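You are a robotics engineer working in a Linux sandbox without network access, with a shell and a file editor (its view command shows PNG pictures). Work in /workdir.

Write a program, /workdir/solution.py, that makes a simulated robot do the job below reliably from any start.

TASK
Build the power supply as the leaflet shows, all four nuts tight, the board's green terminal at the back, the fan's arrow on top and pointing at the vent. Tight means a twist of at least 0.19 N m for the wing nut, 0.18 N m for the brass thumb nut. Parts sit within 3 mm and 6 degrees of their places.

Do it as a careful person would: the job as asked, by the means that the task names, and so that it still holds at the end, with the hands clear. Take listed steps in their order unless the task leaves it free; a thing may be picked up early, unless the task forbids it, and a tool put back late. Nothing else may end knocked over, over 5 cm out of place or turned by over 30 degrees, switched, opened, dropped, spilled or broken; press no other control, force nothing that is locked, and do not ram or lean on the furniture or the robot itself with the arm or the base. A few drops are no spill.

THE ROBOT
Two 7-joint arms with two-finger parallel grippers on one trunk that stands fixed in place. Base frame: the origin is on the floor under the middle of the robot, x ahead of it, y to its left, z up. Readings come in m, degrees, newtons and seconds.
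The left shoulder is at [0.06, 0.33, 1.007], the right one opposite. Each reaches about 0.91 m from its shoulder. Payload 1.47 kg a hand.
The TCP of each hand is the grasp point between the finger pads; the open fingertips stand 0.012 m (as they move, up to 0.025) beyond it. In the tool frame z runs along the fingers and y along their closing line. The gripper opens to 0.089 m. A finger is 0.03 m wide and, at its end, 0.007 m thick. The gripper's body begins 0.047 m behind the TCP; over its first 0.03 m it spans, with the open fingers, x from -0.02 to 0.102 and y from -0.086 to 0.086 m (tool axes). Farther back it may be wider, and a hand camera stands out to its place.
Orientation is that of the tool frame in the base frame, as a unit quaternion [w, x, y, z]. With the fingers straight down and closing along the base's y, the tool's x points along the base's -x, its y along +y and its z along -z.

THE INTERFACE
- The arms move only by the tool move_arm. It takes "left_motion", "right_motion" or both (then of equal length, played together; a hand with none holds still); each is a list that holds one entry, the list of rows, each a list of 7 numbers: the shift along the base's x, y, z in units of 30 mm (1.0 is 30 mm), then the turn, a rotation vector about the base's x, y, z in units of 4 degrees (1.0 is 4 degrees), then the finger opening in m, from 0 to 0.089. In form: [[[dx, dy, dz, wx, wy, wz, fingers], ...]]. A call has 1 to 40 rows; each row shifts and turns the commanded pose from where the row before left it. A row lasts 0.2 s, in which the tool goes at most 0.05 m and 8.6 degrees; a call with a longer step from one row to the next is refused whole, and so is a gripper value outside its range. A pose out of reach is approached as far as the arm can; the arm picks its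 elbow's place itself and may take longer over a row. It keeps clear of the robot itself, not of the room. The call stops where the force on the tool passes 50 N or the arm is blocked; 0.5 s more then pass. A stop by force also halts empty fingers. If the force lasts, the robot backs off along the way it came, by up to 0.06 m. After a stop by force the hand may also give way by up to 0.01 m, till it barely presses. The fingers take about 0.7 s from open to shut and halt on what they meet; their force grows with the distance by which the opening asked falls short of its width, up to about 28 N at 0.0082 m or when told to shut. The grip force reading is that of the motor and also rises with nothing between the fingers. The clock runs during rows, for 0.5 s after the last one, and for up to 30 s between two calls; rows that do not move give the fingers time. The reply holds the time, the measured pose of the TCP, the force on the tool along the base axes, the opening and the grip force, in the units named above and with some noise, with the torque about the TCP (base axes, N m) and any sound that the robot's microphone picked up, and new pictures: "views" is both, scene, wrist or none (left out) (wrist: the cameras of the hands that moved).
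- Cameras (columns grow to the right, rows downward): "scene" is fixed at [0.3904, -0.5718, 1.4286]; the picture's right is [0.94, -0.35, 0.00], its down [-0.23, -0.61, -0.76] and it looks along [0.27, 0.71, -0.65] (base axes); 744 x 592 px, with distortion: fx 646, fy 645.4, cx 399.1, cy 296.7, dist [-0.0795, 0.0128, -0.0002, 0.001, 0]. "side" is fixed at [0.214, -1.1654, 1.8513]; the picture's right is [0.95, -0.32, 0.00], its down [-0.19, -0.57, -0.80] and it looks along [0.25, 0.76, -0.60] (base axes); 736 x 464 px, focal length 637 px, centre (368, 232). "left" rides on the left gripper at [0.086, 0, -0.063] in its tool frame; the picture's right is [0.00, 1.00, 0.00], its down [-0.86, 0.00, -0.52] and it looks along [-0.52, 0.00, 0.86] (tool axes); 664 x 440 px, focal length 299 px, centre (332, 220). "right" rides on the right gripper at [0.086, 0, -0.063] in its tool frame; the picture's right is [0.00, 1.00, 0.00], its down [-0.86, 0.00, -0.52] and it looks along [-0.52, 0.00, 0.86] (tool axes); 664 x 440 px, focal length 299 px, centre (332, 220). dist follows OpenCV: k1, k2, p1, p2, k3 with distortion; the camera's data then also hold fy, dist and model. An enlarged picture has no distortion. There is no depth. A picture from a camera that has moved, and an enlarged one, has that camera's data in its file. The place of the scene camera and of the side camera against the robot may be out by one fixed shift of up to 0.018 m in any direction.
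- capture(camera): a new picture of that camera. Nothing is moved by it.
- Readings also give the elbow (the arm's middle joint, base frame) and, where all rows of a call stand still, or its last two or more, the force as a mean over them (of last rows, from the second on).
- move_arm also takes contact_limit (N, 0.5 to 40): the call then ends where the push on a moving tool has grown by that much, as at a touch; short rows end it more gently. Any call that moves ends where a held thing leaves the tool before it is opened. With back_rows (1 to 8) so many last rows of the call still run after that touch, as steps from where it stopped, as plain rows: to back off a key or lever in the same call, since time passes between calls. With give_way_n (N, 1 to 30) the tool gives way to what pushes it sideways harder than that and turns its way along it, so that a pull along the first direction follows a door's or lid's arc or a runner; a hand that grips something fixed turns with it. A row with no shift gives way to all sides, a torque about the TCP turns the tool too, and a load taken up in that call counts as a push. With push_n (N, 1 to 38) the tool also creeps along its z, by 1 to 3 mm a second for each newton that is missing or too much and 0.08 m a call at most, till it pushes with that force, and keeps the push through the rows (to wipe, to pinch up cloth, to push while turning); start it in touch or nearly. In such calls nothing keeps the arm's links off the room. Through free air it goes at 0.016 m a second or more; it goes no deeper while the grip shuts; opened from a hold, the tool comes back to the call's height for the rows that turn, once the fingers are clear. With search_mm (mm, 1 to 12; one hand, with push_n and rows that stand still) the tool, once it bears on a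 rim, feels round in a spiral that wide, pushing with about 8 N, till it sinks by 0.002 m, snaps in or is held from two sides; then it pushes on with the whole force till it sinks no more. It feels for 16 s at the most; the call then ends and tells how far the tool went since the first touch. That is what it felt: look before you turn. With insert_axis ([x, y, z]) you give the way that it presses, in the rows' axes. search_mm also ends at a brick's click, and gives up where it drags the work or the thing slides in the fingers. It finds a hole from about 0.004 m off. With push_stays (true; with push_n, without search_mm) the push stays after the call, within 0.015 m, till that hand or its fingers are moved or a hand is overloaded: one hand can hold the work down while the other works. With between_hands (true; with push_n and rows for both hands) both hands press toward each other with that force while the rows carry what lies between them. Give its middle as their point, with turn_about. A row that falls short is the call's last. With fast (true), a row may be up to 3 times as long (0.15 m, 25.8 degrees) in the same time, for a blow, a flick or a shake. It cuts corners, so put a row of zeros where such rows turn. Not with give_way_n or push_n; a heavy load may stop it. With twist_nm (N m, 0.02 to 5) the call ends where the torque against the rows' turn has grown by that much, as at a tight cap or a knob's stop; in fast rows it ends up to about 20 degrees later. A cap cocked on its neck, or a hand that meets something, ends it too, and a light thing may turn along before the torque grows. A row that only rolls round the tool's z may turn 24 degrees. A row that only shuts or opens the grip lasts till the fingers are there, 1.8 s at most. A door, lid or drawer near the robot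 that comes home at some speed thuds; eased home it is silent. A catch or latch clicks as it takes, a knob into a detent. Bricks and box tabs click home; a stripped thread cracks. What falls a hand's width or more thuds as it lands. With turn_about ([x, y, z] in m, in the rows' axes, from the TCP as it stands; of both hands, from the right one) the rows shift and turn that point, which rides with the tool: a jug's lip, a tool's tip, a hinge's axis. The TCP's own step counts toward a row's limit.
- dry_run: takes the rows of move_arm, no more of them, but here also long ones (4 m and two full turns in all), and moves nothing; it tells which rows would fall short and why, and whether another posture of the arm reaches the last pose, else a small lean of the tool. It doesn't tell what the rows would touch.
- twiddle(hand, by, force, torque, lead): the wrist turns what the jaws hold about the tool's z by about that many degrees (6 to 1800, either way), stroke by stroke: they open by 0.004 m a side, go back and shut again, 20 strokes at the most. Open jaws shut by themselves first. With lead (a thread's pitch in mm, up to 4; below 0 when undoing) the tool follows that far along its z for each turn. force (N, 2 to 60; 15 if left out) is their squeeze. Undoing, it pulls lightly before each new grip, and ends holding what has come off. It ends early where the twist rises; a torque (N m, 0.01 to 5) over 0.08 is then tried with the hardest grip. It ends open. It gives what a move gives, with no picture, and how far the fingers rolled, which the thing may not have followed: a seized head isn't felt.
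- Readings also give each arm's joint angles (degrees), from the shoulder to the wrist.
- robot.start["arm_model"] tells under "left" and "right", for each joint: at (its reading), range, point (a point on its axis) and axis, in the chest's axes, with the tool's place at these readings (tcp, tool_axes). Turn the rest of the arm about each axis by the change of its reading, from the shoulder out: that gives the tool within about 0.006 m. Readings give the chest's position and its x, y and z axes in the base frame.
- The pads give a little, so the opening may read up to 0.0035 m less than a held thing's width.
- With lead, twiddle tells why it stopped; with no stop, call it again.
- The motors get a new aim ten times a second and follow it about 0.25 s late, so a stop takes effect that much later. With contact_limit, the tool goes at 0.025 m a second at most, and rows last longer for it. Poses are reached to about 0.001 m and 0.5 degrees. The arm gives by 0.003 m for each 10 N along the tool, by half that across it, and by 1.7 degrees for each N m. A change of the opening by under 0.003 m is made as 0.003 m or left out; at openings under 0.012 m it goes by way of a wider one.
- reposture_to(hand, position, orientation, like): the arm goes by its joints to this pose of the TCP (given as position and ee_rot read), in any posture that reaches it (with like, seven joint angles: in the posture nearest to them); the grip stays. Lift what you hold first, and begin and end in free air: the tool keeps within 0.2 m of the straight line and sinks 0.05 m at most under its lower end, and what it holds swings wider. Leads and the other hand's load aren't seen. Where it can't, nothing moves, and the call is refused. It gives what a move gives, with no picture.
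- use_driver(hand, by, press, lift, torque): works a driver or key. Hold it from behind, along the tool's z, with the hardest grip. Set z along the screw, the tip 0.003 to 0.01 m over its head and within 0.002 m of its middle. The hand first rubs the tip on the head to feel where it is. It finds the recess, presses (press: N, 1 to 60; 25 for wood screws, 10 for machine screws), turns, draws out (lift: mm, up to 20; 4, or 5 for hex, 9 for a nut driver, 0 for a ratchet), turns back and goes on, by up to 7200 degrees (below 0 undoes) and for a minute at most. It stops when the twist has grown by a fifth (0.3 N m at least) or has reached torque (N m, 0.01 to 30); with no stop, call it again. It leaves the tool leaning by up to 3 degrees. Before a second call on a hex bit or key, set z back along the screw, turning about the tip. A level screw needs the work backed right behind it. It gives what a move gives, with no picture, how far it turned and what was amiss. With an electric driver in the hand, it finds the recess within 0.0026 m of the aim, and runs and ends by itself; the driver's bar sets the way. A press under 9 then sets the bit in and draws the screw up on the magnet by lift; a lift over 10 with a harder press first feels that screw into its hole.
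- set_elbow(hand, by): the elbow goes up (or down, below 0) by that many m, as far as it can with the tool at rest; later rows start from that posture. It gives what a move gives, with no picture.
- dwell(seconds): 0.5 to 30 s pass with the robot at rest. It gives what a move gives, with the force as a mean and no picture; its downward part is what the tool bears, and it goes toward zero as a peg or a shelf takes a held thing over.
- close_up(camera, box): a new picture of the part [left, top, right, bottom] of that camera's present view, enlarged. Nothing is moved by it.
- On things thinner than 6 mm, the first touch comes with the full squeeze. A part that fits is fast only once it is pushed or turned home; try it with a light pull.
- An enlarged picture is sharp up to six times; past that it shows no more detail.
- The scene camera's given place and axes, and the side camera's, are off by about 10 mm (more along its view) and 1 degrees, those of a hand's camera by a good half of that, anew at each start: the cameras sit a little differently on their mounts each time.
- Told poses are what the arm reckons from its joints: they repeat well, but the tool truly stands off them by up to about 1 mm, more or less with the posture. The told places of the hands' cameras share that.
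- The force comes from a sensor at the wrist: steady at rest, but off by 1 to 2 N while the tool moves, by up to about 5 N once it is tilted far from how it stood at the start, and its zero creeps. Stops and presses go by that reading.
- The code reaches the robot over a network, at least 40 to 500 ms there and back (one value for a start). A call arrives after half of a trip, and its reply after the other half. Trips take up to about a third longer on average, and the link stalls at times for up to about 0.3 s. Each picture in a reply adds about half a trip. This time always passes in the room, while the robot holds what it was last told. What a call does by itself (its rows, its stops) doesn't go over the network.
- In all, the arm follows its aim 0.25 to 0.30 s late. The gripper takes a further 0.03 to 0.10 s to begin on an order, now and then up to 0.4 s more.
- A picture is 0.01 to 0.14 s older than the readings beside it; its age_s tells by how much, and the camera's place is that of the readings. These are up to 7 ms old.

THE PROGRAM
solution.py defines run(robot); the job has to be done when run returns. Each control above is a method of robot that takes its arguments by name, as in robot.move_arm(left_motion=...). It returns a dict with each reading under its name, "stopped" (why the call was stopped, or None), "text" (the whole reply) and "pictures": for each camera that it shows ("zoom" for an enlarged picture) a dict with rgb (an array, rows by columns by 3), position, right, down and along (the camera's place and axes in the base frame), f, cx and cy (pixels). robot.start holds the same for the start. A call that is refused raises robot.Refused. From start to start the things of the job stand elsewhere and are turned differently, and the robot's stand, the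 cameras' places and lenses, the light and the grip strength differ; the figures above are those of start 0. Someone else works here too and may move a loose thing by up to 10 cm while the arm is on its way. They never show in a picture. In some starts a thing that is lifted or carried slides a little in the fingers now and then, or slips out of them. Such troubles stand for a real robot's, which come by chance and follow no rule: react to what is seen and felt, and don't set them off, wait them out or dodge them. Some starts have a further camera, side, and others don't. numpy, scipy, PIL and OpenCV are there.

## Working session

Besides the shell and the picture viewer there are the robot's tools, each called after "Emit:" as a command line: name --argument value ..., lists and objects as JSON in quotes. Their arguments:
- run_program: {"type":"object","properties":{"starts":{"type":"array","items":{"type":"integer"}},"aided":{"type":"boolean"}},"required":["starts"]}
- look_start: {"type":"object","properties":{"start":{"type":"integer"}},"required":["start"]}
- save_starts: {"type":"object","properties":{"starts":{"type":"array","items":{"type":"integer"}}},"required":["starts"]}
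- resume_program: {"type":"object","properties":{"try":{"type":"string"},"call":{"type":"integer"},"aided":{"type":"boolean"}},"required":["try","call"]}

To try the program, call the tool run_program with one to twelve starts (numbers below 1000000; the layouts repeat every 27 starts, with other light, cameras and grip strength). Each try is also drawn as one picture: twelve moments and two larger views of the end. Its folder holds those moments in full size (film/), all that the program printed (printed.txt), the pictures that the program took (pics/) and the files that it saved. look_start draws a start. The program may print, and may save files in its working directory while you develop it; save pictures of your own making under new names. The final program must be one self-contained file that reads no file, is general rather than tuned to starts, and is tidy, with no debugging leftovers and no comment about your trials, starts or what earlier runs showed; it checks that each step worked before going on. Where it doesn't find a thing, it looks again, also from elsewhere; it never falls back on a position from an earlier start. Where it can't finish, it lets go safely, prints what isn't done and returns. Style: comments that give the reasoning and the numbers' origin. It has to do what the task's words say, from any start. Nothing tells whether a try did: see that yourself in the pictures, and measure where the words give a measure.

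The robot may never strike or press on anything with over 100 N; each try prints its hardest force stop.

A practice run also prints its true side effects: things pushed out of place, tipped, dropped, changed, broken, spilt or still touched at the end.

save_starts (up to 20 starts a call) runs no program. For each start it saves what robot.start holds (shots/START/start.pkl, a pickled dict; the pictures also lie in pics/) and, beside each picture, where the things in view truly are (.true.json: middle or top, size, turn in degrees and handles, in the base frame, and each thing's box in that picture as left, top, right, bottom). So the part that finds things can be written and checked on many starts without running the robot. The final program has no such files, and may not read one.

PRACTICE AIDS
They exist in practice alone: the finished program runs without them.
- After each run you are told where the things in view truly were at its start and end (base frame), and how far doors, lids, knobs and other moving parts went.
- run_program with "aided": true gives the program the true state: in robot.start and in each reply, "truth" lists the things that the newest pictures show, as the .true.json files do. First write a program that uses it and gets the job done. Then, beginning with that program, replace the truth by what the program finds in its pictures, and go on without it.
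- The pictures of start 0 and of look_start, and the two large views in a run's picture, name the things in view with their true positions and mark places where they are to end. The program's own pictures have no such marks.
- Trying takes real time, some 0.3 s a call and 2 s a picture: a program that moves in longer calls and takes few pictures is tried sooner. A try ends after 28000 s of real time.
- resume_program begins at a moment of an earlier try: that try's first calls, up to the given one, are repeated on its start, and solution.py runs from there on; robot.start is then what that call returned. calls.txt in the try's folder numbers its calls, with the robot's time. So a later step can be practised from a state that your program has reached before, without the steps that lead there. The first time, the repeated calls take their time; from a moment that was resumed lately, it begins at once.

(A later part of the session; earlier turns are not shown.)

```bash
cd /workdir; ls; ls runs | tail -14; wc -l src/*.py; cat dev/b16.py; cat dev/debug.py
```

```text
dev
pics
runs
shots
solution.py
src
start0
016_start6
016_start8
017_start136
017_start138
017_start142
017_start145
017_start148
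017_start151
017_start152
017_start153
017_start156
017_start158
017_start160
017_start24
  117 src/a_geometry.py
  109 src/b_models.py
  224 src/c_vision.py
  203 src/d_arm.py
  132 src/e_kinds.py
  228 src/f_bench.py
  211 src/g_plan.py
  214 src/h_crew.py
  244 src/i_fitter.py
  145 src/j_screw.py
   22 src/k_run.py
 1849 total
PARTS={}
OVER=(24,153)
import os,time,traceback,pickle,io,sys
np.set_printoptions(precision=2,suppress=True,linewidth=200)
_D=SimpleNamespace(log=None,n=0,calls=0,t=0,trace=None,t0=time.time(),truth=[],ck=0,last=None)
_NAMES={'spacer':'nylon spacer','thumb nut':'brass thumb nut','wing nut':'wing nut','rubber pad':'rubber pad','steel disc':'steel clamp disc','transformer':'ring transformer','board':'rectifier board','fan':'fan'}
def _fmt(x):
    if isinstance(x,(float,np.floating)): return f'{x:.2f}'
    if isinstance(x,(list,tuple)): return '('+' '.join(map(_fmt,x))+')'
    return str(x)
def log(*a):
    if _D.log is None: _D.log=open('log.txt','w')
    print(f'[{_D.t:.0f}s c{_D.calls} p{_D.n}]',*map(_fmt,a),file=_D.log,flush=True)
def pv(T): return np.r_[T[:3,3],turn_of(T)]
def tilt_of(T): return round(angle_between(-Z,T[:3,0])-90)
def vs_truth(kind,middle):
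    c=[(np.array(t['centre'])*1000-middle,t) for t in _D.truth if _NAMES[kind.name] in t['name'] and 'centre' in t]
    if not c: return ''
    d,t=min(c,key=lambda x:norm(x[0])); return f"TRUE{d.round(1)} t{t.get('tilt')} y{t.get('yaw')}"
class Counted:
    def __init__(s,robot): s.robot=robot; s.start=robot.start; s.Refused=robot.Refused
    def __getattr__(s,name):
        def call(**a):
            _D.calls+=1
            r=getattr(s.robot,name)(**a)
            if r.get('truth') is not None and name in('capture','close_up'):
                t=r['truth']; _D.truth=t['things'] if isinstance(t,dict) else t
            return r
        return call
def trace(arm,control,arguments):
    if _D.trace is None: _D.trace=open('trace.txt','w')
    _D.t=arm.reading['time_s']; rows=arguments.get(arm.side+'_motion',[[]])[0]
    print(f'c{_D.calls} {_D.t:.1f}',arm.side[0],control[:4],len(rows),arm.pose[:3,3].round(1),'err',(arm.pose-arm.aim)[:3,3].round(1) if control=='move_arm' else '',f'w{arm.width:.1f} g{arm.read("gripper_force")}','F',arm.read('ft_force'),'T',arm.read('torque').round(3),arm.read('joint angles').round().astype(int),(arm.reading['stopped'] or '')[:90],file=_D.trace,flush=True)
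    for l in arm.reading['text'].split('\n'):
        if 'sound' in l or 'heard' in l: log('SOUND',l[:150])
def snap(view,bodies,label):
    os.makedirs('dbg',exist_ok=True); im=view.rgb[...,::-1].copy()
    for b in bodies:
        if m:=view.match(b,0.6):
            for p,n,c in zip(m.pixels,m.normals,m.clarity*np.exp(-(m.offsets/m.reach)**2)):
                t=n[::-1]*(1,-1)*1.5
                cv2.line(im,tuple(int(x) for x in (p+t)*16),tuple(int(x) for x in (p-t)*16),(0,0,255) if c<.3 else (255,0,255) if c<.6 else (255,255,0),1,cv2.LINE_AA,4)
    cv2.putText(im,f'{_D.n} {label}',(6,28),0,0.9,(0,0,255),2); cv2.imwrite(f'dbg/{_D.n:03d}.jpg',im)
    pickle.dump(dict(jpg=cv2.imencode('.png',view.rgb)[1],f=view.f,c=view.centre+.5,tool=view.tool,slack=view.slack.pose,mount=view.mount.pose,width=getattr(view,'width',89),truth=_D.truth,bodies=[(getattr(getattr(b,'kind',None),'name',None),b.pose) for b in bodies]),open(f'dbg/{_D.n:03d}.pkl','wb'))
    _D.n+=1
def _named():
    g=globals(); d={k:v for k,v in g.items() if isinstance(v,(Kind,Shape)) or isinstance(v,type) and v.__module__==Kind.__module__}
    d.update({k+'.shape':v.shape for k,v in list(d.items()) if isinstance(v,Kind)}); return d
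def checkpoint(f,tag):
    ids={id(v):k for k,v in _named().items()}
    class P(pickle.Pickler):
        def persistent_id(s,o): return 'ROBOT' if isinstance(o,Counted) else ids.get(id(o))
    os.makedirs('ck',exist_ok=True)
    for p in f.bench.loose+f.bench.fitted:
        if p.kind is not FAN: p.views=[]
        for v in p.views: v.levels={}
    f.bench.last_trials=[]
    P(open(f'ck/{_D.calls}.pkl','wb')).dump(f); log('CHECKPOINT',_D.calls,tag)
def restore(path,robot):
    d=_named(); d['ROBOT']=robot
    class U(pickle.Unpickler):
        def persistent_load(s,k): return d[k]
    f=U(open(path,'rb')).load(); _D.calls=int(os.path.basename(path)[:-4]); return f
START=int(os.getcwd().split('start')[-1].split('_')[0]) if 'start' in os.getcwd() else -1
OVER=()
def overtighten(s):
    if START in OVER:
        out=[]; z=s.arm.twist
        for _ in range(18): s.turn(-2); out.append(round(100*s.arm.twist))
        log('UNDO',z,*out)
        return s.tighten()
def usage():
    import resource; log('cpu',time.process_time(),'real',time.time()-_D.t0,'MB',resource.getrusage(0).ru_maxrss//1024)
```

```bash
cd /workdir; cat src/g_plan.py src/h_crew.py
```

```text
# ---------------------------------------------------------------------------
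# Planning: which arm takes a part how, and where it must be set down in between.
# ---------------------------------------------------------------------------

GAP = 5  # between each pad and the part while the fingers pass it
FIRST_TURN = 30  # by which a nut is started before the fingers leave it
SIGHT = np.array([-0.7, 0, 0.7])  # from the camera to the fingertips, in the tool frame


@functools.cache
def hand_points(width, opening):
    """Points round the space that the fingertips sweep as they shut, and points round the rest of the hand."""
    rim = [(x, 0) for x in np.linspace(-13.3, 13.3, 6)] + [(x, up) for x in (-15.8, 15.8) for up in range(3, 41, 6)]
    rib = [(0, 11)] + [(x, up) for x in (-7.8, 7.8) for up in range(11, 45, 6)]
    layers = [(rim, width, 0), (rib, opening, 14)]
    layers += [(rim, apart, 7) for apart in np.linspace(width, opening, 2 + int(opening - width) // 12)]
    tips = [(x, apart / 2 + out, fingertip(apart) - up) for outline, apart, out in layers for x, up in outline]
    rest = Shape(HAND.solids + fingers(opening).solids[3::4], step=20).points
    return np.vstack([tips, np.multiply(tips, (1, -1, 1))]), rest[np.unique(rest // 14, True, axis=0)[1]]


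def strain(arm, tools, looking=True):
    """How awkward each pose of the tool is; infinite if the arm cannot take it or its camera would see too little."""
    costs = np.full(len(tools), np.inf)
    tilt, slant = np.degrees(np.arccos(np.clip(-tools[:, 2, 2], -1, 1))), np.degrees(abs(tools[:, 2, 1]))
    oblique = np.degrees(np.arccos(-tools[:, 2, :3] @ SIGHT)) * looking
    spare = arm.spare_reach(tools)
    index = np.flatnonzero((tilt < 72) & (slant < 27) & (oblique < 66) & (spare > 12))
    if len(index):
        spin = arm.lean_and_spin(tools[index])[1]
        # Poses that differ by a few millimetres only are equally sound, so one stands in for them.
        _, first, twin = np.unique(tools[index, :3, :3].round(2), True, True, axis=0)
        sound = arm.solve(tools[index[first]])[1][twin.ravel()] & (abs(spin) < 155)
        total = ((tilt / 45) ** 2 + (slant / 15) ** 2 + (oblique / 55) ** 2 + 10 / spare)[index] + (spin / 150) ** 2
        costs[index[sound]] = total[sound]
    return costs


def lift_needed(relief, tools, width, opening, margin=1):
    """By how much each pose has to be raised to keep the fingertips just clear, and the hand well clear."""
    tips, rest = hand_points(width, opening)
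    return np.concatenate([np.maximum(relief.intrusion(tips, some, margin) + 0.2, relief.intrusion(rest, some, 10) + 4)
                           for some in np.array_split(tools, 1 + len(tools) // 500)])


class Stop:
    """Poses, all equally good, at which a part is taken or left; the tool may stay higher than that by give."""

    def __init__(self, poses, relief, give=0.6, taking=False, final=False, cost=0.0, spin=0):
        self.poses, self.relief, self.give = poses, relief, give
        self.taking, self.final, self.cost, self.spin = taking, final, cost, spin

    def table(self, arm, grips, gap=GAP):
        """The cost of each pose with each grip, and by how much the tool has to stay higher."""
        tools = (self.poses[:, None] @ grips.tool).reshape(-1, 4, 4)
        costs, lifts = strain(arm, tools, self.taking or self.final), np.zeros(len(tools))
        if self.taking and norm(arm.aim[:2, 3] - self.poses[0, :2, 3]) < 90:
            # A hand that already hovers here has had a close look, so stay with it and its attitude.
            costs -= 1.5 * np.clip(1 - norm(turn_of(inv(arm.aim) @ tools), axis=1) / 40, 0, 1)
        if self.taking:
            # A leaning finger reaches the ground only with its rounded corner, off which a loose pinch rolls.
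            costs += np.tile(~grips.firm, len(self.poses)) * np.clip(10 * abs(tools[:, 2, 0]) - 1, 0, 5)
        widths = np.tile(np.ceil(grips.width), len(self.poses))
        for width in np.unique(widths[np.isfinite(costs)]):
            some, opening = np.flatnonzero(np.isfinite(costs) & (widths == width)), min(width + 2 * gap, OPEN)
            lifts[some] = lift_needed(self.relief, tools[some], width, opening)
            costs[some] += np.where(lifts[some] > self.give, np.inf, 0.15 * np.maximum(lifts[some] + 1, 0))
            # A near miss is allowed, but room to spare is better.
            some = some[lifts[some] <= self.give]
            wide = lift_needed(self.relief, tools[some], width, opening, 4)
            costs[some] += np.clip(wide - np.maximum(lifts[some], 0), 0, 6) / 4
        return costs.reshape(len(self.poses), -1), lifts.reshape(len(self.poses), -1).clip(0)

    def best(self, arm, grips):
        """For each grip: its least cost here, and the part's pose that gives that cost."""
        costs, lifts = self.table(arm, grips)
        costs = np.max([np.roll(costs, i, axis=0) for i in range(1 + self.spin // 15)], axis=0)
        best, each = costs.argmin(0), np.arange(len(grips))
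        poses = self.poses[best]
        poses[:, 2, 3] += lifts[best, each]
        return np.where(grips.firm | (not self.final), costs[best, each] + self.cost, np.inf), poses


def best_move(arms, grips, source, targets):
    """The cheapest way to take a part at the source and leave it at one of the targets."""
    best = SimpleNamespace(cost=np.inf)
    for arm in arms:
        costs, poses = source.best(arm, grips)
        costs += grips.cost
        for target in sorted(targets, key=lambda stop: stop.cost):
            index = np.flatnonzero(costs + target.cost < best.cost)
            index = index[np.argsort(costs[index])[:1200]]
            if len(index):
                totals, ends = target.best(arm, grips[index])
                totals += costs[index]
                if totals.min() < best.cost:
                    i, end = index[totals.argmin()], ends[totals.argmin()]
                    best = SimpleNamespace(cost=totals.min(), arm=arm, grip=grips[[i]], tool=poses[i] @ grips.tool[i],
                                           target=target, end=end)
    return best


def free_spots(bench, relief, arms):
    """Up to three places on the mat with room round them, those within easy reach of both arms first."""
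    spots = placed(bench.pose, box(range(-360, 361, 15), range(-170, 81, 15), (MAT_Z - FLOOR_Z,)))
    spots[:, 2] = MAT_Z
    columns, rows = relief.cells(spots).T
    room = cv2.distanceTransform(np.uint8(relief.maps[0] < MAT_Z + 2), cv2.DIST_L2, 3)[rows, columns]
    merit = np.minimum(room, 80) - 0.1 * np.max([norm(spots - arm.shoulder, axis=1) for arm in arms], axis=0)
    merit[room < 42] = -np.inf
    for _ in range(3):
        if np.isfinite(merit.max()):
            yield (spot := spots[merit.argmax()])
            merit[norm(spots - spot, axis=1) < 150] = -np.inf


def resting_stops(arms, kind, spot, relief, rests, onward):
    """The stops for leaving a part at the spot in one of these rests, each with the cost of going on from there."""
    for attitude in kind.all_round(rests, 30):
        taken = Stop(kind.alike(standing(kind.shape, attitude, spot)), relief, taking=True)
        # Each further move is a further chance of a mishap.
        cost = best_move(arms, kind.grips, taken, onward).cost + 2
        leans = [np.eye(4)]
        if attitude[2, 2] > 0.99 and kind.lean:
            headings = (0, 180) if kind.fold else range(0, 360, 30)
            leans += [frame(turn=(0, 0, heading)) @ frame(turn=(0, kind.lean, 0)) @ frame(turn=(0, 0, -heading))
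                      for heading in headings]
        for lean in leans * bool(np.isfinite(cost)):
            poses = kind.alike(standing(kind.shape, attitude @ lean, spot))
            yield Stop(poses, relief, 3, cost=cost + norm(turn_of(lean)) / 25)


def plan_assembly(bench, arms, part, seat):
    """The next move that brings the part toward its seat, with the cost of the whole way."""
    kind, relief = part.kind, bench.relief(bench.bodies(without=part))
    source = Stop(kind.alike(part.pose), relief, taking=True)
    goal = Stop(kind.alike(seat), relief, kind.drop, final=True)
    if kind.thread:
        goal = Stop(seat @ frame(kind.thread * Z) @ ALL_TURNS, relief, 0, final=True, spin=FIRST_TURN)
    best = best_move(arms, kind.grips, source, [goal] if part.certain else [])
    if best.cost < 9 or all(np.isinf(source.best(arm, kind.grips)[0]).all() for arm in arms):
        return best
    # Stand it up on the mat and take it anew. One that is far from upright has to lie on its side first.
    for spot in free_spots(bench, relief, arms):
        stops = list(resting_stops(arms, kind, spot, relief, kind.rests[:1], [goal]))
        best = min(best, best_move(arms, kind.grips, source, stops), key=lambda move: move.cost)
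        if np.isinf(best.cost) and not kind.reversible and (part.pose[2, 2] < -0.4 or kind is FAN):
            stops = list(resting_stops(arms, kind, spot, relief, kind.rests[1:3], stops))
            best = best_move(arms, kind.grips, source, stops)
        if np.isfinite(best.cost):
            break
    return best


def plan_clearing(bench, arms, part):
    """A move that takes the part out of a tight place by any pinch at all, and leaves it as it lies on free mat."""
    relief, attitude = bench.relief(bench.bodies(without=part)), frame(turn=turn_of(part.pose))
    closings = [inv(attitude) @ frame(turn=(0, 0, heading)) @ frame(turn=(slant, 0, 0))
                for heading in range(0, 360, 10) for slant in (-24, -12, 0, 12, 24)]
    grips = grips_of([loose_pinch(part.shape, closing, range(-15, 75, 10)) for closing in closings],
                     (-8, -4, -2, 0, 1, 2, 3, 4.5, 6.5, 9), (-15, -13, -11.5, -10, -7, 0, 7, 10, 12, 14))
    grips = np.concatenate([grips, part.kind.grips]).view(np.recarray)
    attitudes = [frame(turn=(0, 0, yaw)) @ attitude for yaw in range(0, 360, 30)]
    stops = [Stop(np.array([standing(part.shape, attitude, spot) for attitude in attitudes]), relief, 5, cost=rank)
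             for rank, spot in enumerate(free_spots(bench, relief, arms))]
    # Failing a square pinch, the jaws come in askew and the part turns to suit them as they shut.
    for skews in ([(0, 0, 0), (0, 5, 0), (0, -5, 0)], [(12, 5, 0), (-12, 5, 0), (0, 5, 12), (0, 5, -12)],
                  [(22, 0, 0), (-22, 0, 0)]):
        moves = []
        for skew in skews:
            askew = grips.copy()
            askew.tool = grips.tool @ turned_about((0, 0, 20), skew)
            moves.append(best_move(arms, askew, Stop(part.pose[None], relief, taking=True), stops))
        if np.isfinite((best := min(moves, key=lambda move: move.cost)).cost):
            break
    return best


def plan(bench, arms, part, seat):
    """The next move for this part: toward its seat, else out of a tight place, else a neighbour out of its way."""
    move = plan_assembly(bench, arms, part, seat)
    move.part = part
    near = [other for other in bench.loose
            if not other.raised and norm(other.middle - part.middle) < other.shape.radius + part.shape.radius + 45]
    for other in sorted(near, key=lambda other: norm(other.middle - part.middle)):
        if move.cost > 22:
            clearing = plan_clearing(bench, arms, other)
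            clearing.part, clearing.cost = other, clearing.cost + 12
            move = min(move, clearing, key=lambda move: move.cost)
    return move if np.isfinite(move.cost) else None


def plan_strokes(bench, arms, nut, seat):
    """The arm, the grip and the stretch of turn that suit best for screwing a nut down."""
    kind, grips, best = nut.kind, nut.kind.keys, SimpleNamespace(cost=np.inf)
    stop = Stop(frame(seat[:3, 3], azimuth(nut.pose[:, 0]) * Z) @ inv(ALL_TURNS), bench.relief(bench.bodies(nut)), 0)
    for arm in arms:
        # The twist is read about the TCP, so that is best kept on the nut's axis.
        costs = stop.table(arm, grips, kind.sweep)[0] + grips.cost + norm(grips.tool[:, :2, 3], axis=1) / 8
        # Short strokes take long, but far out the hand can only lean toward the nut from the arm's side.
        for length in (180, 90) if kind.fold else (240, 180, 120, 75, 45):
            # Wings can't be taken anew at just any angle, so tightening may have to go 30 degrees past the stroke.
            count = (length + 30 * bool(kind.fold)) // 15 + 1
            means = np.mean([np.roll(costs, -i, axis=0) for i in range(count)], axis=0) + 400 / length
            first, i = np.unravel_index(means.argmin(), means.shape)
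            if means.min() < best.cost:
                best = SimpleNamespace(cost=means.min(), arm=arm, tool=stop.poses[first] @ grips.tool[i], length=length,
                                       angle=-15 * first % length, width=grips.width[i])
    return best if np.isfinite(best.cost) else None


# ---------------------------------------------------------------------------
# Getting about and looking.
# ---------------------------------------------------------------------------

class Trouble(Exception):
    """A step did not work; another look and another try may mend it."""


class Crew:
    """Both arms at the bench. One works while the other waits at its side."""

    def __init__(self, robot):
        self.arms = [Arm(robot, 'right'), Arm(robot, 'left')]
        self.bench, self.working = None, None

    # Getting about

    @staticmethod
    def raised(arm, pose, level):
        """The pose at that level or higher, drawn in as far as the arm's reach demands."""
        pose = frame(Z * max(level - pose[2, 3], 0)) @ pose
        while arm.spare_reach(pose) < 6:
            pose = frame((arm.shoulder - pose[:3, 3]) * (0.005, 0.005, 0)) @ pose
        return pose

    def gate(self, arm, pose):
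        """A high pose in front of the leaflet, from which the arm can swing freely."""
        behind = placed(inv(self.bench.pose), pose[:3, 3])[1]
        place = pose[:3, 3] - max(behind, 0) * self.bench.pose[:3, 1]
        return self.raised(arm, frame(place) @ aimed(arm.bearing(place) + arm.lean_and_spin(pose)[1], 15), 950)

    def cross(self, arm, goal, load=None):
        """Up, across and down in straight lines, no higher than needed."""
        relief = self.bench.relief(self.bench.bodies())
        points = np.vstack([*hand_points(round(arm.width), round(arm.width))] + ([] if load is None else [load]))
        for level in range(760, 1100, 15):
            corners = [self.raised(arm, pose, level) for pose in (arm.aim, goal)]
            if relief.intrusion(points, np.array(arm.way(*corners, 12, 5)), 10).max() < -8:
                break
        way = [arm.aim]
        for corner in (*corners, goal):
            if not np.allclose(corner, way[-1]):
                # The motors lag, so a row's rest keeps them from cutting the corner.
                way += arm.way(way[-1], corner, 45 if load is None else 25) + [corner]
        if stopped := arm.play(way[1:]):
            raise Trouble(f'the {arm.side} arm was stopped: {stopped}')

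    def travel(self, arm, goal):
        """Takes the empty hand to the goal. A long way is made by the joints, which keeps the elbow up."""
        if self.working not in (None, arm):
            self.park(self.working)
        self.working = arm
        if len(arm.way(arm.aim, goal)) > 4:
            self.cross(arm, self.gate(arm, arm.aim))
            arm.swing(self.gate(arm, goal))
        self.cross(arm, goal)
        if not arm.at(goal, 5):
            arm.aim = arm.pose
            raise Trouble(f'the {arm.side} arm fell short')

    def park(self, arm):
        place = np.array([400, 470 * np.sign(arm.shoulder[1]), 1030])
        if self.bench:
            self.cross(arm, self.gate(arm, arm.aim))
        if not arm.swing(frame(place) @ aimed(arm.bearing(place), 20)):
            raise Trouble(f'the {arm.side} arm cannot get out of the way')
        self.working = None

    def hover(self, arm, tool, least, load=None):
        """The pose over the tool pose, by the least height or more, at which the hand and its load are clear."""
        points = np.vstack(hand_points(OPEN, OPEN) if load is None else [*hand_points(*[round(arm.width)] * 2), load])
        height = self.bench.relief(self.bench.bodies()).intrusion(points, tool, 10) + 10
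        return self.raised(arm, tool, tool[2, 3] + max(height, least))

    def overlook(self, point, distance):
        """Brings a camera over the point, that of the working arm if it is near enough. Returns its arm."""
        for arm in sorted(self.arms, key=lambda arm: norm(point - arm.shoulder) - 100 * (arm is self.working)):
            square = azimuth(self.bench.pose[:3, 1]) - arm.bearing(point)
            if (pose := arm.vantage(point, distance, square)) is not None:
                self.travel(arm, pose)
                return arm
        raise Trouble('neither camera can get there')

    # Looking

    def find_chassis(self):
        """Finds the chassis, and with its help measures how each camera sits on its hand."""
        right, left = self.arms
        self.park(left)
        for side in (0, 200, -200):
            right.swing(right.vantage(np.array([620, side, FLOOR_Z]), 420, -20))
            first, = right.look(None)
            trials = [slide(CHASSIS, [frame((x, y, FLOOR_Z), yaw * Z) for yaw in range(-126, -53, 4)], first, 85)[:1]
                      for x in (620, 740) for y in range(side - 240, side + 241, 120)]
            pose = max(sum(trials, []), key=lambda trial: trial[0])[1]
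            chassis = Estimate(pose, (30, 30, 0.2), (0.02, 0.02, 10), CHASSIS)
            if self.calibrate(right, chassis, 60, [first]):
                break
        else:
            raise Trouble('the chassis is nowhere to be seen')
        self.bench = Bench(Estimate(chassis.pose, (0.4, 0.4, 0.1), (0.02, 0.02, 0.1), CHASSIS))
        self.park(right)
        if not any(self.calibrate(left, self.bench.chassis, spin, []) for spin in (-60, -20, 20)):
            raise Trouble('the left camera cannot be calibrated')
        self.working = left

    @staticmethod
    def calibrate(arm, chassis, spin, earlier):
        pose = arm.vantage(chassis.pose[:3, 3], 230, spin)
        if pose is None or not arm.swing(pose):
            return False
        views = arm.look(None, (placed(pose, 10 * Z), 45))
        calibrate(views)
        fit([chassis], [(chassis, view) for view in earlier], (12, 6, 3))
        share = calibrate(earlier + views, chassis)
        log('cal', arm.side, share, agreement(chassis, views[:1])[0], pv(inv(CAMERA_MOUNT) @ arm.mount.pose), pv(chassis.pose))  #DEV
        return share > 0.5 and agreement(chassis, views[:1])[0] > 0.55

    def find_leaflet(self):
        """The leaflet stands close behind the mat, and the hands must not knock it over."""
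        bench = self.bench
        for side in (0, 120, -120):
            view, = self.overlook(bench.point(side, 130), 420).look(None)
            poses = [frame((0, 180, TABLE_Z - FLOOR_Z), (0, 0, yaw)) for yaw in range(-24, 25, 2)]
            trials = [Estimate(pose, (20, 20, 2), (0.5, 0.5, 4), LEAFLET)
                      for _, pose in slide(LEAFLET, bench.pose @ poses, view, 170)[:3]]
            for trial in trials:
                fit([trial], [(trial, view)], (12, 6, 3, 2))
                trial.share = agreement(trial, [view])[0]
            bench.leaflet = [max(trials + bench.leaflet, key=lambda trial: trial.share)]
            log('leaflet', bench.leaflet[0].share, pv(inv(bench.pose) @ bench.leaflet[0].pose))  #DEV
            snap(view, bench.leaflet, 'leaflet')  #DEV
            if bench.leaflet[0].share > 0.4:
                return

    def examine(self, arm, point, kinds, span, guesses=(), stray=None):
        """Takes an enlarged picture of the point and notes the part that lies there, if any.

        stray: a kind of which one may have fallen, and may lean on something in any attitude.
        """
        radius = max(kind.shape.radius for kind in kinds) + span
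        view, = arm.look((point, radius), screens=self.bench.screens())
        part = self.bench.recognise(view, point, kinds, span, guesses)
        if not part and stray in kinds:
            part = self.bench.recognise(view, point, [stray], span, anyhow=True)
        if part:
            part.views = [view] * (part.kind is FAN)
            self.bench.add(part)
        for b in self.bench.last_trials[:1]: log('examine', bool(part), b.kind.name, b.share, b.evidence, placed(inv(self.bench.chassis.pose), b.middle), 'tilt', angle_between(Z, b.pose[:3, 2]), b.raised, vs_truth(b.kind, b.middle) if part else ''); snap(view, [b], f'{bool(part)} {b.kind.name} {b.share:.2f}')  #DEV
        return part

    def scan(self, point, distance, stray):
        """Looks down on the bench round the point and examines whatever stands out from the ground."""
        bench, arm = self.bench, self.overlook(point, distance)
        view, = arm.look(None)
        snap(view, [], 'scan')  #DEV
        for kinds, span, misses in ((LARGE, 35, 2), (SMALL, 12, 3)):
            tried = []
            while misses:
                grid, odd = bench.oddities(view, large=kinds is LARGE)
                odd[~view.inside(view.project(grid)[0], 1.2 * span * view.f / distance + 10)] = 0
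                odd[norm(grid - point, axis=-1) > 0.7 * distance] = 0
                for spot in tried:
                    odd[norm(grid - spot, axis=-1) < 1.5 * span] = 0
                if odd.max() < (0.1 if stray else 0.22):
                    break
                tried.append(grid.reshape(-1, 3)[odd.argmax()])
                misses -= not self.examine(arm, tried[-1], kinds, span, stray=stray)

    def survey(self, enough=lambda: False, distance=340, outward=0, stray=None):
        """Scans the whole bench, out along one row and back along the other, or until enough is found."""
        stations = [(110, 40), (330, 40), (310, -120), (100, -120)]
        stations += [(-x, y) for x, y in reversed(stations)]
        # Begin on the side of the arm that is at work.
        side = 1 if self.working is self.arms[0] else -1
        for x, y in stations:
            if not enough():
                self.scan(self.bench.point(side * (x + np.sign(x) * outward), y, -10), distance, stray)

    def search(self, kind, near):
        """Whether a loose part of this kind is known or can be found, looking first where one was last seen."""
        bench = self.bench

        def enough():
            return any(part.kind is kind for part in bench.loose)

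        if near is not None and sum(part.kind is kind for part in bench.loose + bench.fitted) < len(dict(STEPS)[kind]):
            self.scan(near, 280, kind)
        self.survey(enough, 300, 0, kind)
        if not enough():
            # It may have been taken for something else, so start afresh, from other places.
            bench.loose.clear()
            self.survey(distance=290, outward=70, stray=kind)
        return enough()

    def read_fan(self, fan):
        """Looks at one narrow side of the fan after another till it is clear where its arrow is."""
        normals = [(fan.pose @ roll)[:3, 2] for roll in FAN_ROLLS]
        for normal in sorted((normal for normal in normals if abs(normal[2]) < 0.7), key=lambda normal: normal[0]):
            if read_arrow(fan):
                break
            for arm in sorted(self.arms, key=lambda arm: arm is not self.working):
                # An upright hand looks back at a far side, a hand that is tipped forward looks on at a near one.
                spin = wrapped(azimuth(normal) - arm.bearing(fan.middle))
                spin, tilts = (spin, (5, 15)) if abs(spin) < 110 else (wrapped(spin + 180), (70, 62))
                if (pose := arm.vantage(fan.middle, 240, spin, tilts)) is not None:
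                    self.travel(arm, self.hover(arm, pose, 0))
                    fan.views += arm.look((fan.middle, 60), screens=self.bench.screens())
                    snap(fan.views[-1], [fan], 'round')  #DEV
                    break
        read_arrow(fan)
        log('arrow', fan.votes, pv(fan.pose))  #DEV
```

```bash
cd /workdir; cat src/i_fitter.py src/j_screw.py src/k_run.py
```

```text
# ---------------------------------------------------------------------------
# Handling the parts.
# ---------------------------------------------------------------------------

def way_out(tool):
    """The most upward direction in which the fingers slide off what lies between them."""
    way = Z - tool[2, 1] * tool[:3, 1]
    return way / norm(way)


class Fitter(Crew):
    """Takes the parts to their seats."""

    def __init__(self, robot):
        super().__init__(robot)
        self.last_seen = {}

    def confirm(self, arm, part):
        """Looks at a loose part from where the hand is, and returns it as it lies now."""
        self.bench.loose.remove(part)
        self.last_seen[part.kind] = part.middle
        guess = Part(part.kind, part.pose, part.spread[:3], part.spread[3:], part.raised, part.foot)
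        seen = self.examine(arm, part.middle, [part.kind], 15, [guess], part.kind)
        if not seen:
            raise Trouble(f'the {part.kind.name} is not where it was')
        if seen.kind is FAN:
            seen.views += part.views * bool(norm(seen.middle - part.middle) < 5)
            if not read_arrow(seen) and part.views and len(seen.views) == 1:
                raise Trouble('the fan has been moved')
        return seen

    def approach(self, part, spot):
        """Brings a hand over whatever is to be moved next for this part, and returns that move."""
        if part.kind is FAN:
            self.read_fan(part)
        looked = None
        for look in range(8):
            if not (move := plan(self.bench, self.arms, part, self.bench.seat(spot))):
                break
            arm, hover = move.arm, self.hover(move.arm, move.tool, 40)
            log('plan', move.part.kind.name, arm.side, move.cost, 'final', move.target.final, 'give', move.target.give, 'grip', move.grip.width, move.grip.cost, 'tilt', tilt_of(move.tool), tilt_of(move.end @ move.grip.tool[0]), 'spare', arm.spare_reach(move.tool))  #DEV
            # The arm's errors change with its posture, so the last look should be from near the grip.
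            near = len(arm.way(arm.aim, hover, 25, 25)) == 1 or look > 3
            self.travel(arm, hover)
            if near and looked == (arm, move.part):
                return move
            seen = self.confirm(arm, move.part)
            part, looked = seen if move.part is part else part, (arm, seen)
        self.bench.loose.remove(part)
        raise Trouble(f'there is no way to take the {part.kind.name}')

    @staticmethod
    def lower(arm, goal, way, careful):
        """Comes down along the way to the goal, the last stretch slowly. Returns by how much a touch kept it short."""
        near = frame(way * careful) @ goal
        # The force reading wavers by 2 N while the arm moves.
        if not arm.glide(near, step=5, rest=1, contact_limit=5):
            arm.settle(near)
            arm.shift(-way * careful, step=1.5, rest=1, contact_limit=4)
        log('lower', arm.pose[:3, 3] - goal[:3, 3], arm.read('ft_force'), str(arm.reading['stopped'])[:18])  #DEV
        return (arm.pose - goal)[:3, 3] @ way

    def withdraw(self, arm, opening):
        """Lets go and draws the hand up, to where it can open fully and look."""
        arm.grip(opening)
        arm.shift(way_out(arm.aim) * 20, step=7)
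        arm.glide(self.hover(arm, arm.aim, 20), rest=1)
        arm.grip(OPEN)

    def take(self, move):
        arm, part, width = move.arm, move.part, move.grip.width[0]
        opening, way = min(width + 2 * GAP, OPEN), way_out(move.tool)
        arm.glide(frame(way * (arm.aim - move.tool)[2, 3] / way[2]) @ move.tool, opening, rest=3)
        # A loose pinch often lies so low that the fingertips had better brush the ground.
        deeper = 0 if move.grip.firm[0] else 1
        short = self.lower(arm, frame(-deeper * way) @ move.tool, way, 6) - deeper
        if short < 2.5:
            arm.grip(0)
        log('take', part.kind.name, 'width', width, arm.width, 'force', arm.read('ft_force'))  #DEV
        snap(arm.look((placed(arm.pose, 20 * Z), 50))[0], [part], 'take') if abs(width - arm.width) > 2 else None  #DEV
        # The pads give by up to 3.5 mm; in a loose pinch the part may swivel till a thin place is held.
        least = width - 5 if move.grip.firm[0] else 2
        if short >= 2.5 or not least < arm.width < width + 4:
            self.withdraw(arm, opening)
            raise Trouble(f'the fingers missed the {part.kind.name}')
        self.bench.loose.remove(part)
        # The shutting jaws have centred the part between them; the rest of the arm's error stays in the grip.
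        move.grip.tool[0] = move.grip.tool[0] @ frame((inv(move.tool) @ arm.pose)[:3, 3] * (1, 0, 1))
        arm.shift(way * 15, step=4)

    def check_hold(self, move):
        """Raises Trouble if the part has left the fingers."""
        arm = move.arm
        if arm.width < 2:
            self.last_seen[move.part.kind] = np.r_[arm.pose[:2, 3], MAT_Z]
            arm.grip(OPEN)
            raise Trouble(f'the {move.part.kind.name} slipped out of the fingers')

    def carry(self, move, pose):
        """Brings the held part over this pose, low enough for a good look."""
        load = placed(inv(move.grip.tool[0]), move.part.shape.points)
        try:
            self.cross(move.arm, self.hover(move.arm, pose @ move.grip.tool[0], 12, load), load)
        finally:
            self.check_hold(move)

    def sight(self, move):
        """Measures how the part is held and where the chassis is. Returns the tool pose for setting the part down."""
        arm, kind = move.arm, move.part.kind
        expected = inv(move.grip.tool[0])
        close, = arm.look((placed(arm.pose @ expected, kind.shape.middle), kind.shape.radius + 25))
        held = grip_seen(close, kind, expected)
        if held is not None:
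            move.grip.tool[0] = inv(held)
            log('held', vs_truth(kind, placed(close.tool @ held, kind.shape.middle)))  #DEV
        elif move.target.final:
            return None
        if move.target.final:
            close.screens += [*self.bench.screens(), (kind.shape, close.tool @ held)]
            motion = self.bench.follow_chassis(arm.look(None, screens=close.screens[1:]) + [close])
            if motion is None:
                return None
            move.end = motion @ move.end
        stop = Stop(move.end[None], self.bench.relief(self.bench.bodies()), move.target.give + 4)
        costs, poses = stop.best(arm, move.grip)
        return poses[0] @ move.grip.tool[0] if np.isfinite(costs[0]) else None

    @staticmethod
    def start_nut(arm, axis, free):
        """Gives a nut on its stud a first turn. Returns whether it then withstands a light pull."""
        def turn(start, by):
            arm.play([turned_about(axis, -angle * Z) @ start for angle in np.linspace(0, by, 7)])

        if arm.read('ft_force')[2] < free + 2:
            arm.shift(-2 * Z, step=0.7, contact_limit=3)
        turn(frame(-0.7 * Z) @ arm.pose, FIRST_TURN)
        pressed = arm.read('ft_force')[2] - free  #DEV
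        # The arm gives by half a millimetre for each newton, so this pulls with about 5 N if the thread has caught.
        rest = arm.pose
        arm.glide(frame(2.5 * Z) @ rest, rest=2)
        holds = arm.read('ft_force')[2] < free - 2
        log('start nut', holds, pressed, arm.read('ft_force')[2] - free)  #DEV
        arm.glide(rest)
        if not holds:
            turn(rest, -FIRST_TURN)
        return holds

    def put(self, move, spot):
        """Sets the held part down at the move's target. Returns whether that worked; if not, it is still held."""
        arm, kind = move.arm, move.part.kind
        # After a miss, feel a little way round the place that the pictures show.
        for nudge in ((0, 0, 0), (0, 0, 0), *ring(1.3, 0, corners=5)[[0, 2, 4, 1, 3]]):
            self.carry(move, move.end)
            tool = self.sight(move)
            self.check_hold(move)
            if tool is None:
                return False
            tool = frame(nudge) @ tool
            above = frame(Z * (arm.aim - tool)[2, 3]) @ tool
            arm.glide(above, step=10, rest=2)
            free = arm.read('ft_force')[2]
            if not move.target.final:
                self.lower(arm, tool, Z, 6)
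                return True
            height = (tool @ inv(move.grip.tool[0]) @ frame(kind.shape.middle)
                      - self.bench.seat(spot) @ frame(kind.shape.middle))[2, 3]
            height += self.lower(arm, tool, Z, kind.entry - height + 3)
            self.check_hold(move)
            if height < 1.2 * kind.thread + kind.drop + 1:
                if not kind.thread or self.start_nut(arm, move.end[:3, 3] + nudge, free):
                    return True
            arm.glide(above, step=5)
        return False

    def transfer(self, move, spot):
        """Makes one move. Returns the part, and whether it was left at the move's target rather than taken back."""
        arm, part = move.arm, move.part
        self.take(move)
        try:
            done = self.put(move, spot)
        except Trouble:
            if arm.opening:
                raise
            done = False
        if not done:
            self.carry(move, move.tool @ inv(move.grip.tool[0]))
            self.lower(arm, move.tool, Z, 15)
        part = Part(part.kind, arm.pose @ inv(move.grip.tool[0]), raised=0 if done else part.raised)
        self.bench.loose.append(part)
        self.withdraw(arm, min(arm.width + 2 * GAP, OPEN))
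        return part, done

    def seated(self, arm, part, spot):
        """Looks at a part's seat, also from elsewhere if need be. Returns the part as it sits there, or None."""
        bench, kind = self.bench, part.kind
        for offset in (None, *ring(70, 0, corners=3)):
            if offset is not None:
                arm = self.overlook(part.middle + offset, 220)
                bench.follow_chassis(arm.look(None, screens=bench.screens()))
            seat = bench.seat(spot)
            middle = placed(seat, kind.shape.middle)
            view, = arm.look((middle, kind.shape.radius + 15), screens=bench.screens(without=part))
            poses = [seat, frame((part.middle - middle) * Z) @ seat]
            if kind.thread:
                poses = [frame(height * Z) @ seat @ turn for height in (0, kind.thread / 2, kind.thread)
                         for turn in ALL_TURNS[:12 if kind.fold else 1]]
            trials = [Part(kind, pose, (0.4, 0.4, 2), (0.7, 0.7, 10)) for pose in poses]
            for trial in trials:
                fit([trial], [(trial, view)], (2, 1, 0.5))
                trial.share = agreement(trial, [view])[0]
            best = max(trials, key=lambda trial: trial.share)
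            *aside, best.height = best.middle - middle
            log('seated', kind.name, best.share, best.middle - middle, 'yaw', azimuth(best.pose[:, 0]), vs_truth(kind, middle))  #DEV
            snap(view, [best], f'seated {best.share:.2f}')  #DEV
            if best.share > 0.45 and norm(aside) < 2.5 and abs(best.height) < kind.thread + 2.5:
                return best
        return None

    def fit_part(self, kind, spot):
        """Gets one part of this kind onto its seat and returns it."""
        bench = self.bench
        for _ in range(12):
            try:
                if not self.search(kind, self.last_seen.get(kind)):
                    break
                part = min((part for part in bench.loose if part.kind is kind),
                           key=lambda part: norm(part.middle - self.last_seen.get(kind, bench.point(*spot))))
                move = self.approach(part, spot)
                part, done = self.transfer(move, spot)
                if not (done and move.target.final):
                    self.confirm(move.arm, part)
                    continue
                self.last_seen[kind] = part.middle
                seen = self.seated(move.arm, part, spot)
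                bench.loose.remove(part)
                if seen:
                    bench.fitted.append(seen)
                    return seen
            except Trouble as trouble:
                print(f'Trying again: {trouble}.')
                log('TROUBLE', trouble)  #DEV
        raise Trouble(f'no {kind.name} could be brought to its place')


# ---------------------------------------------------------------------------
# Screwing the nuts down.
# ---------------------------------------------------------------------------

# The task asks for 0.18 and 0.19 N m, and a reading is good to 0.02. A full grip slips on a thumb nut at 0.2 to 0.3.
SLIGHT_TWIST, ENOUGH_TWIST, FULL_TWIST = 0.08, 0.21, 0.3


class Spanner:
    """A hand that turns one nut in strokes. Angles count clockwise from the start of a stroke."""

    def __init__(self, strokes, nut, axis):
        self.arm, self.tool, self.length = strokes.arm, strokes.tool, strokes.length
        self.kind, self.axis, self.opening = nut.kind, axis, strokes.width + 2 * nut.kind.sweep
        self.angle, self.height = strokes.angle if nut.kind.fold else 0, nut.height

    def pose(self, angle):
        return frame(Z * max(self.height, 0)) @ turned_about(self.axis, -angle * Z) @ self.tool

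    def arc(self, by, pitch):
        """Rows that turn by this much. One that only rolls the tool may turn 24 degrees, any other 8.6."""
        count = 1 + int(abs(by) / (23 if self.tool[2, 2] < -0.9999 else 8.4))
        for _ in range(count):
            self.angle += by / count
            self.height -= pitch * by / count / 360
            yield self.pose(self.angle)

    def turn(self, by, **limits):
        """Turns the nut and follows it down its thread, whose pitch is 1 mm."""
        halfway = self.angle + by / 2
        stopped = self.arm.play(list(self.arc(by, 1)), **limits)
        if stopped:
            angle = halfway - turn_of(self.arm.pose @ inv(self.pose(halfway)))[2]
            self.angle, self.height = angle, self.height + (self.angle - angle) / 360
        return stopped

    def take_anew(self):
        """Opens, goes back to where the nut can be gripped again and shuts."""
        arm = self.arm
        # The robot's own aim sinks a little each time that the fingers let go.
        arm.aim = frame(0.5 * Z * (arm.pose - arm.aim)[2, 3]) @ arm.aim
        rows = [arm.aim] * (2 if self.kind.fold else 1) + list(self.arc(-min(self.angle, self.length), 0))
        if arm.play(rows + rows[-1:] * 2, [self.opening] * (len(rows) + 1) + [0]) or arm.width < 1:
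            raise Trouble(f'the fingers lost the {self.kind.name}')

    def run_down(self, height):
        """Turns the free-running nut quickly, down to this height or till it resists."""
        # With a leaning tool, the force's error of 2 N shows as a twist that grows along the stroke.
        limit = 0.17 + 0.012 * angle_between(self.tool[:3, 2], -Z)
        while self.height > height + 0.01:
            if self.angle > self.length - 0.1:
                self.take_anew()
            if self.turn(min(self.length - self.angle, 360 * (self.height - height)), twist_nm=limit):
                log('RESISTS', self.height)  #DEV
                return

    def tighten(self):
        """Turns on in steps, for two turns at most, till the nut is tight. Returns the greatest twist."""
        arm = self.arm
        if not self.kind.fold:
            self.take_anew()
        arm.grip(arm.width + 10)
        zero = np.mean([arm.twist] + [arm.call('dwell', seconds=0.5) or arm.twist for _ in range(2)])
        arm.grip(0)
        twists, lowest = [0], self.height - 2
        # The jaws slip round a thumb nut, biting hardest every 30 degrees; 25 steps under load pass two such places.
        while max(twists) < FULL_TWIST and self.height > lowest and np.sum(np.array(twists) > SLIGHT_TWIST) < 25:
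            near = max(twists[-6:]) > SLIGHT_TWIST
            end = self.length + 30 * bool(self.kind.fold and near)
            if self.angle > end - 0.1:
                self.take_anew()
            # On its seat, the twist grows by about 0.013 N m a degree.
            self.turn(min(2 if near else 15, end - self.angle))
            twist = arm.twist - zero
            if twist > max(*twists, ENOUGH_TWIST):
                arm.call('dwell', seconds=0.5)
                twist = (twist + arm.twist - zero) / 2
            twists.append(twist)
        log('tighten', self.kind.name, 'grip', arm.read('gripper_force'), arm.width, 'height', self.height, 'max', max(twists), 'n', len(twists), *(round(100 * t) for t in twists[-40:]))  #DEV
        return max(twists)


class Builder(Fitter):
    """Does the whole job."""

    def look_at_nut(self, arm, nut, spot):
        """Brings the nut's pose and height up to date. Returns whether it is on its stud."""
        self.bench.follow_chassis(arm.look(None, screens=self.bench.screens()))
        if seen := self.seated(arm, nut, spot):
            nut.pose, nut.height = seen.pose, seen.height
        return bool(seen)

    def spanner_for(self, nut, spot, arms):
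        """Brings a hand over the nut, ready to turn it."""
        seat = self.bench.seat(spot)
        if not (strokes := plan_strokes(self.bench, arms, nut, seat)):
            raise Trouble(f'no hand can turn the {nut.kind.name}')
        spanner = Spanner(strokes, nut, seat[:3, 3])
        log('strokes', strokes.arm.side, strokes.length, strokes.cost, 'tilt', tilt_of(strokes.tool), 'angle', spanner.angle)  #DEV
        self.travel(spanner.arm, self.hover(spanner.arm, spanner.pose(spanner.length / 2), 30))
        return spanner

    def screw(self, nut, spot):
        """Screws a started nut down. Returns whether it is tight on its seat; None if it has left its stud."""
        for attempt in range(4):
            try:
                arm = self.spanner_for(nut, spot, self.arms).arm
                if not self.look_at_nut(arm, nut, spot):
                    return None
                # The thread's length is known; pictures tell what is left of it only to a millimetre.
                if not attempt:
                    nut.height = nut.kind.thread - FIRST_TURN / 360
                spanner = self.spanner_for(nut, spot, [arm])
                tool = spanner.pose(spanner.angle)
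                arm.glide(frame(Z * (arm.aim - tool)[2, 3]) @ tool, spanner.opening, rest=3)
                try:
                    if self.lower(arm, tool, Z, 6) > 2.5:
                        raise Trouble(f'the fingers landed on the {nut.kind.name}')
                    arm.grip(0)
                    spanner.run_down(1 if attempt else 0.1)
                    twist = spanner.tighten()
                    twist = overtighten(spanner) or twist  #DEV
                finally:
                    self.withdraw(arm, spanner.opening)
                if not self.look_at_nut(arm, nut, spot):
                    return None
                if twist > ENOUGH_TWIST and nut.height < 2.5:
                    return True
            except Trouble as trouble:
                print(f'Trying again: {trouble}.')
                log('TROUBLE', trouble)  #DEV
        return False

    def do_step(self, kind, spot):
        for _ in range(3):
            part = self.fit_part(kind, spot)
            checkpoint(self, kind.name)  #DEV
            if not kind.thread or (tight := self.screw(part, spot)):
                return
            if tight is not None:
                break
            self.bench.fitted.remove(part)
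        raise Trouble(f'a {kind.name} could not be tightened')


def run(robot):
    builder = Builder(robot)
    steps = [(kind, spot) for kind, spots in STEPS for spot in spots]
    try:
        builder.find_chassis()
        builder.find_leaflet()
        builder.survey()
        log('SURVEY',sorted(p.kind.name[:3]+f'{p.share:.2f}' for p in builder.bench.loose)); checkpoint(builder,'survey')  #DEV
        while steps:
            builder.do_step(*steps[0])
            del steps[0]
        print('The power supply is built.')
    except (Trouble, robot.Refused) as trouble:
        print(f'Giving up: {trouble}. Not done: {", ".join(kind.name for kind, _ in steps)}.')
        log('GIVING UP', traceback.format_exc())  #DEV
    try:
        if builder.working:
            builder.park(builder.working)
    except (Trouble, robot.Refused) as trouble:
        print(f'The hand may not be clear of the work: {trouble}.')
```

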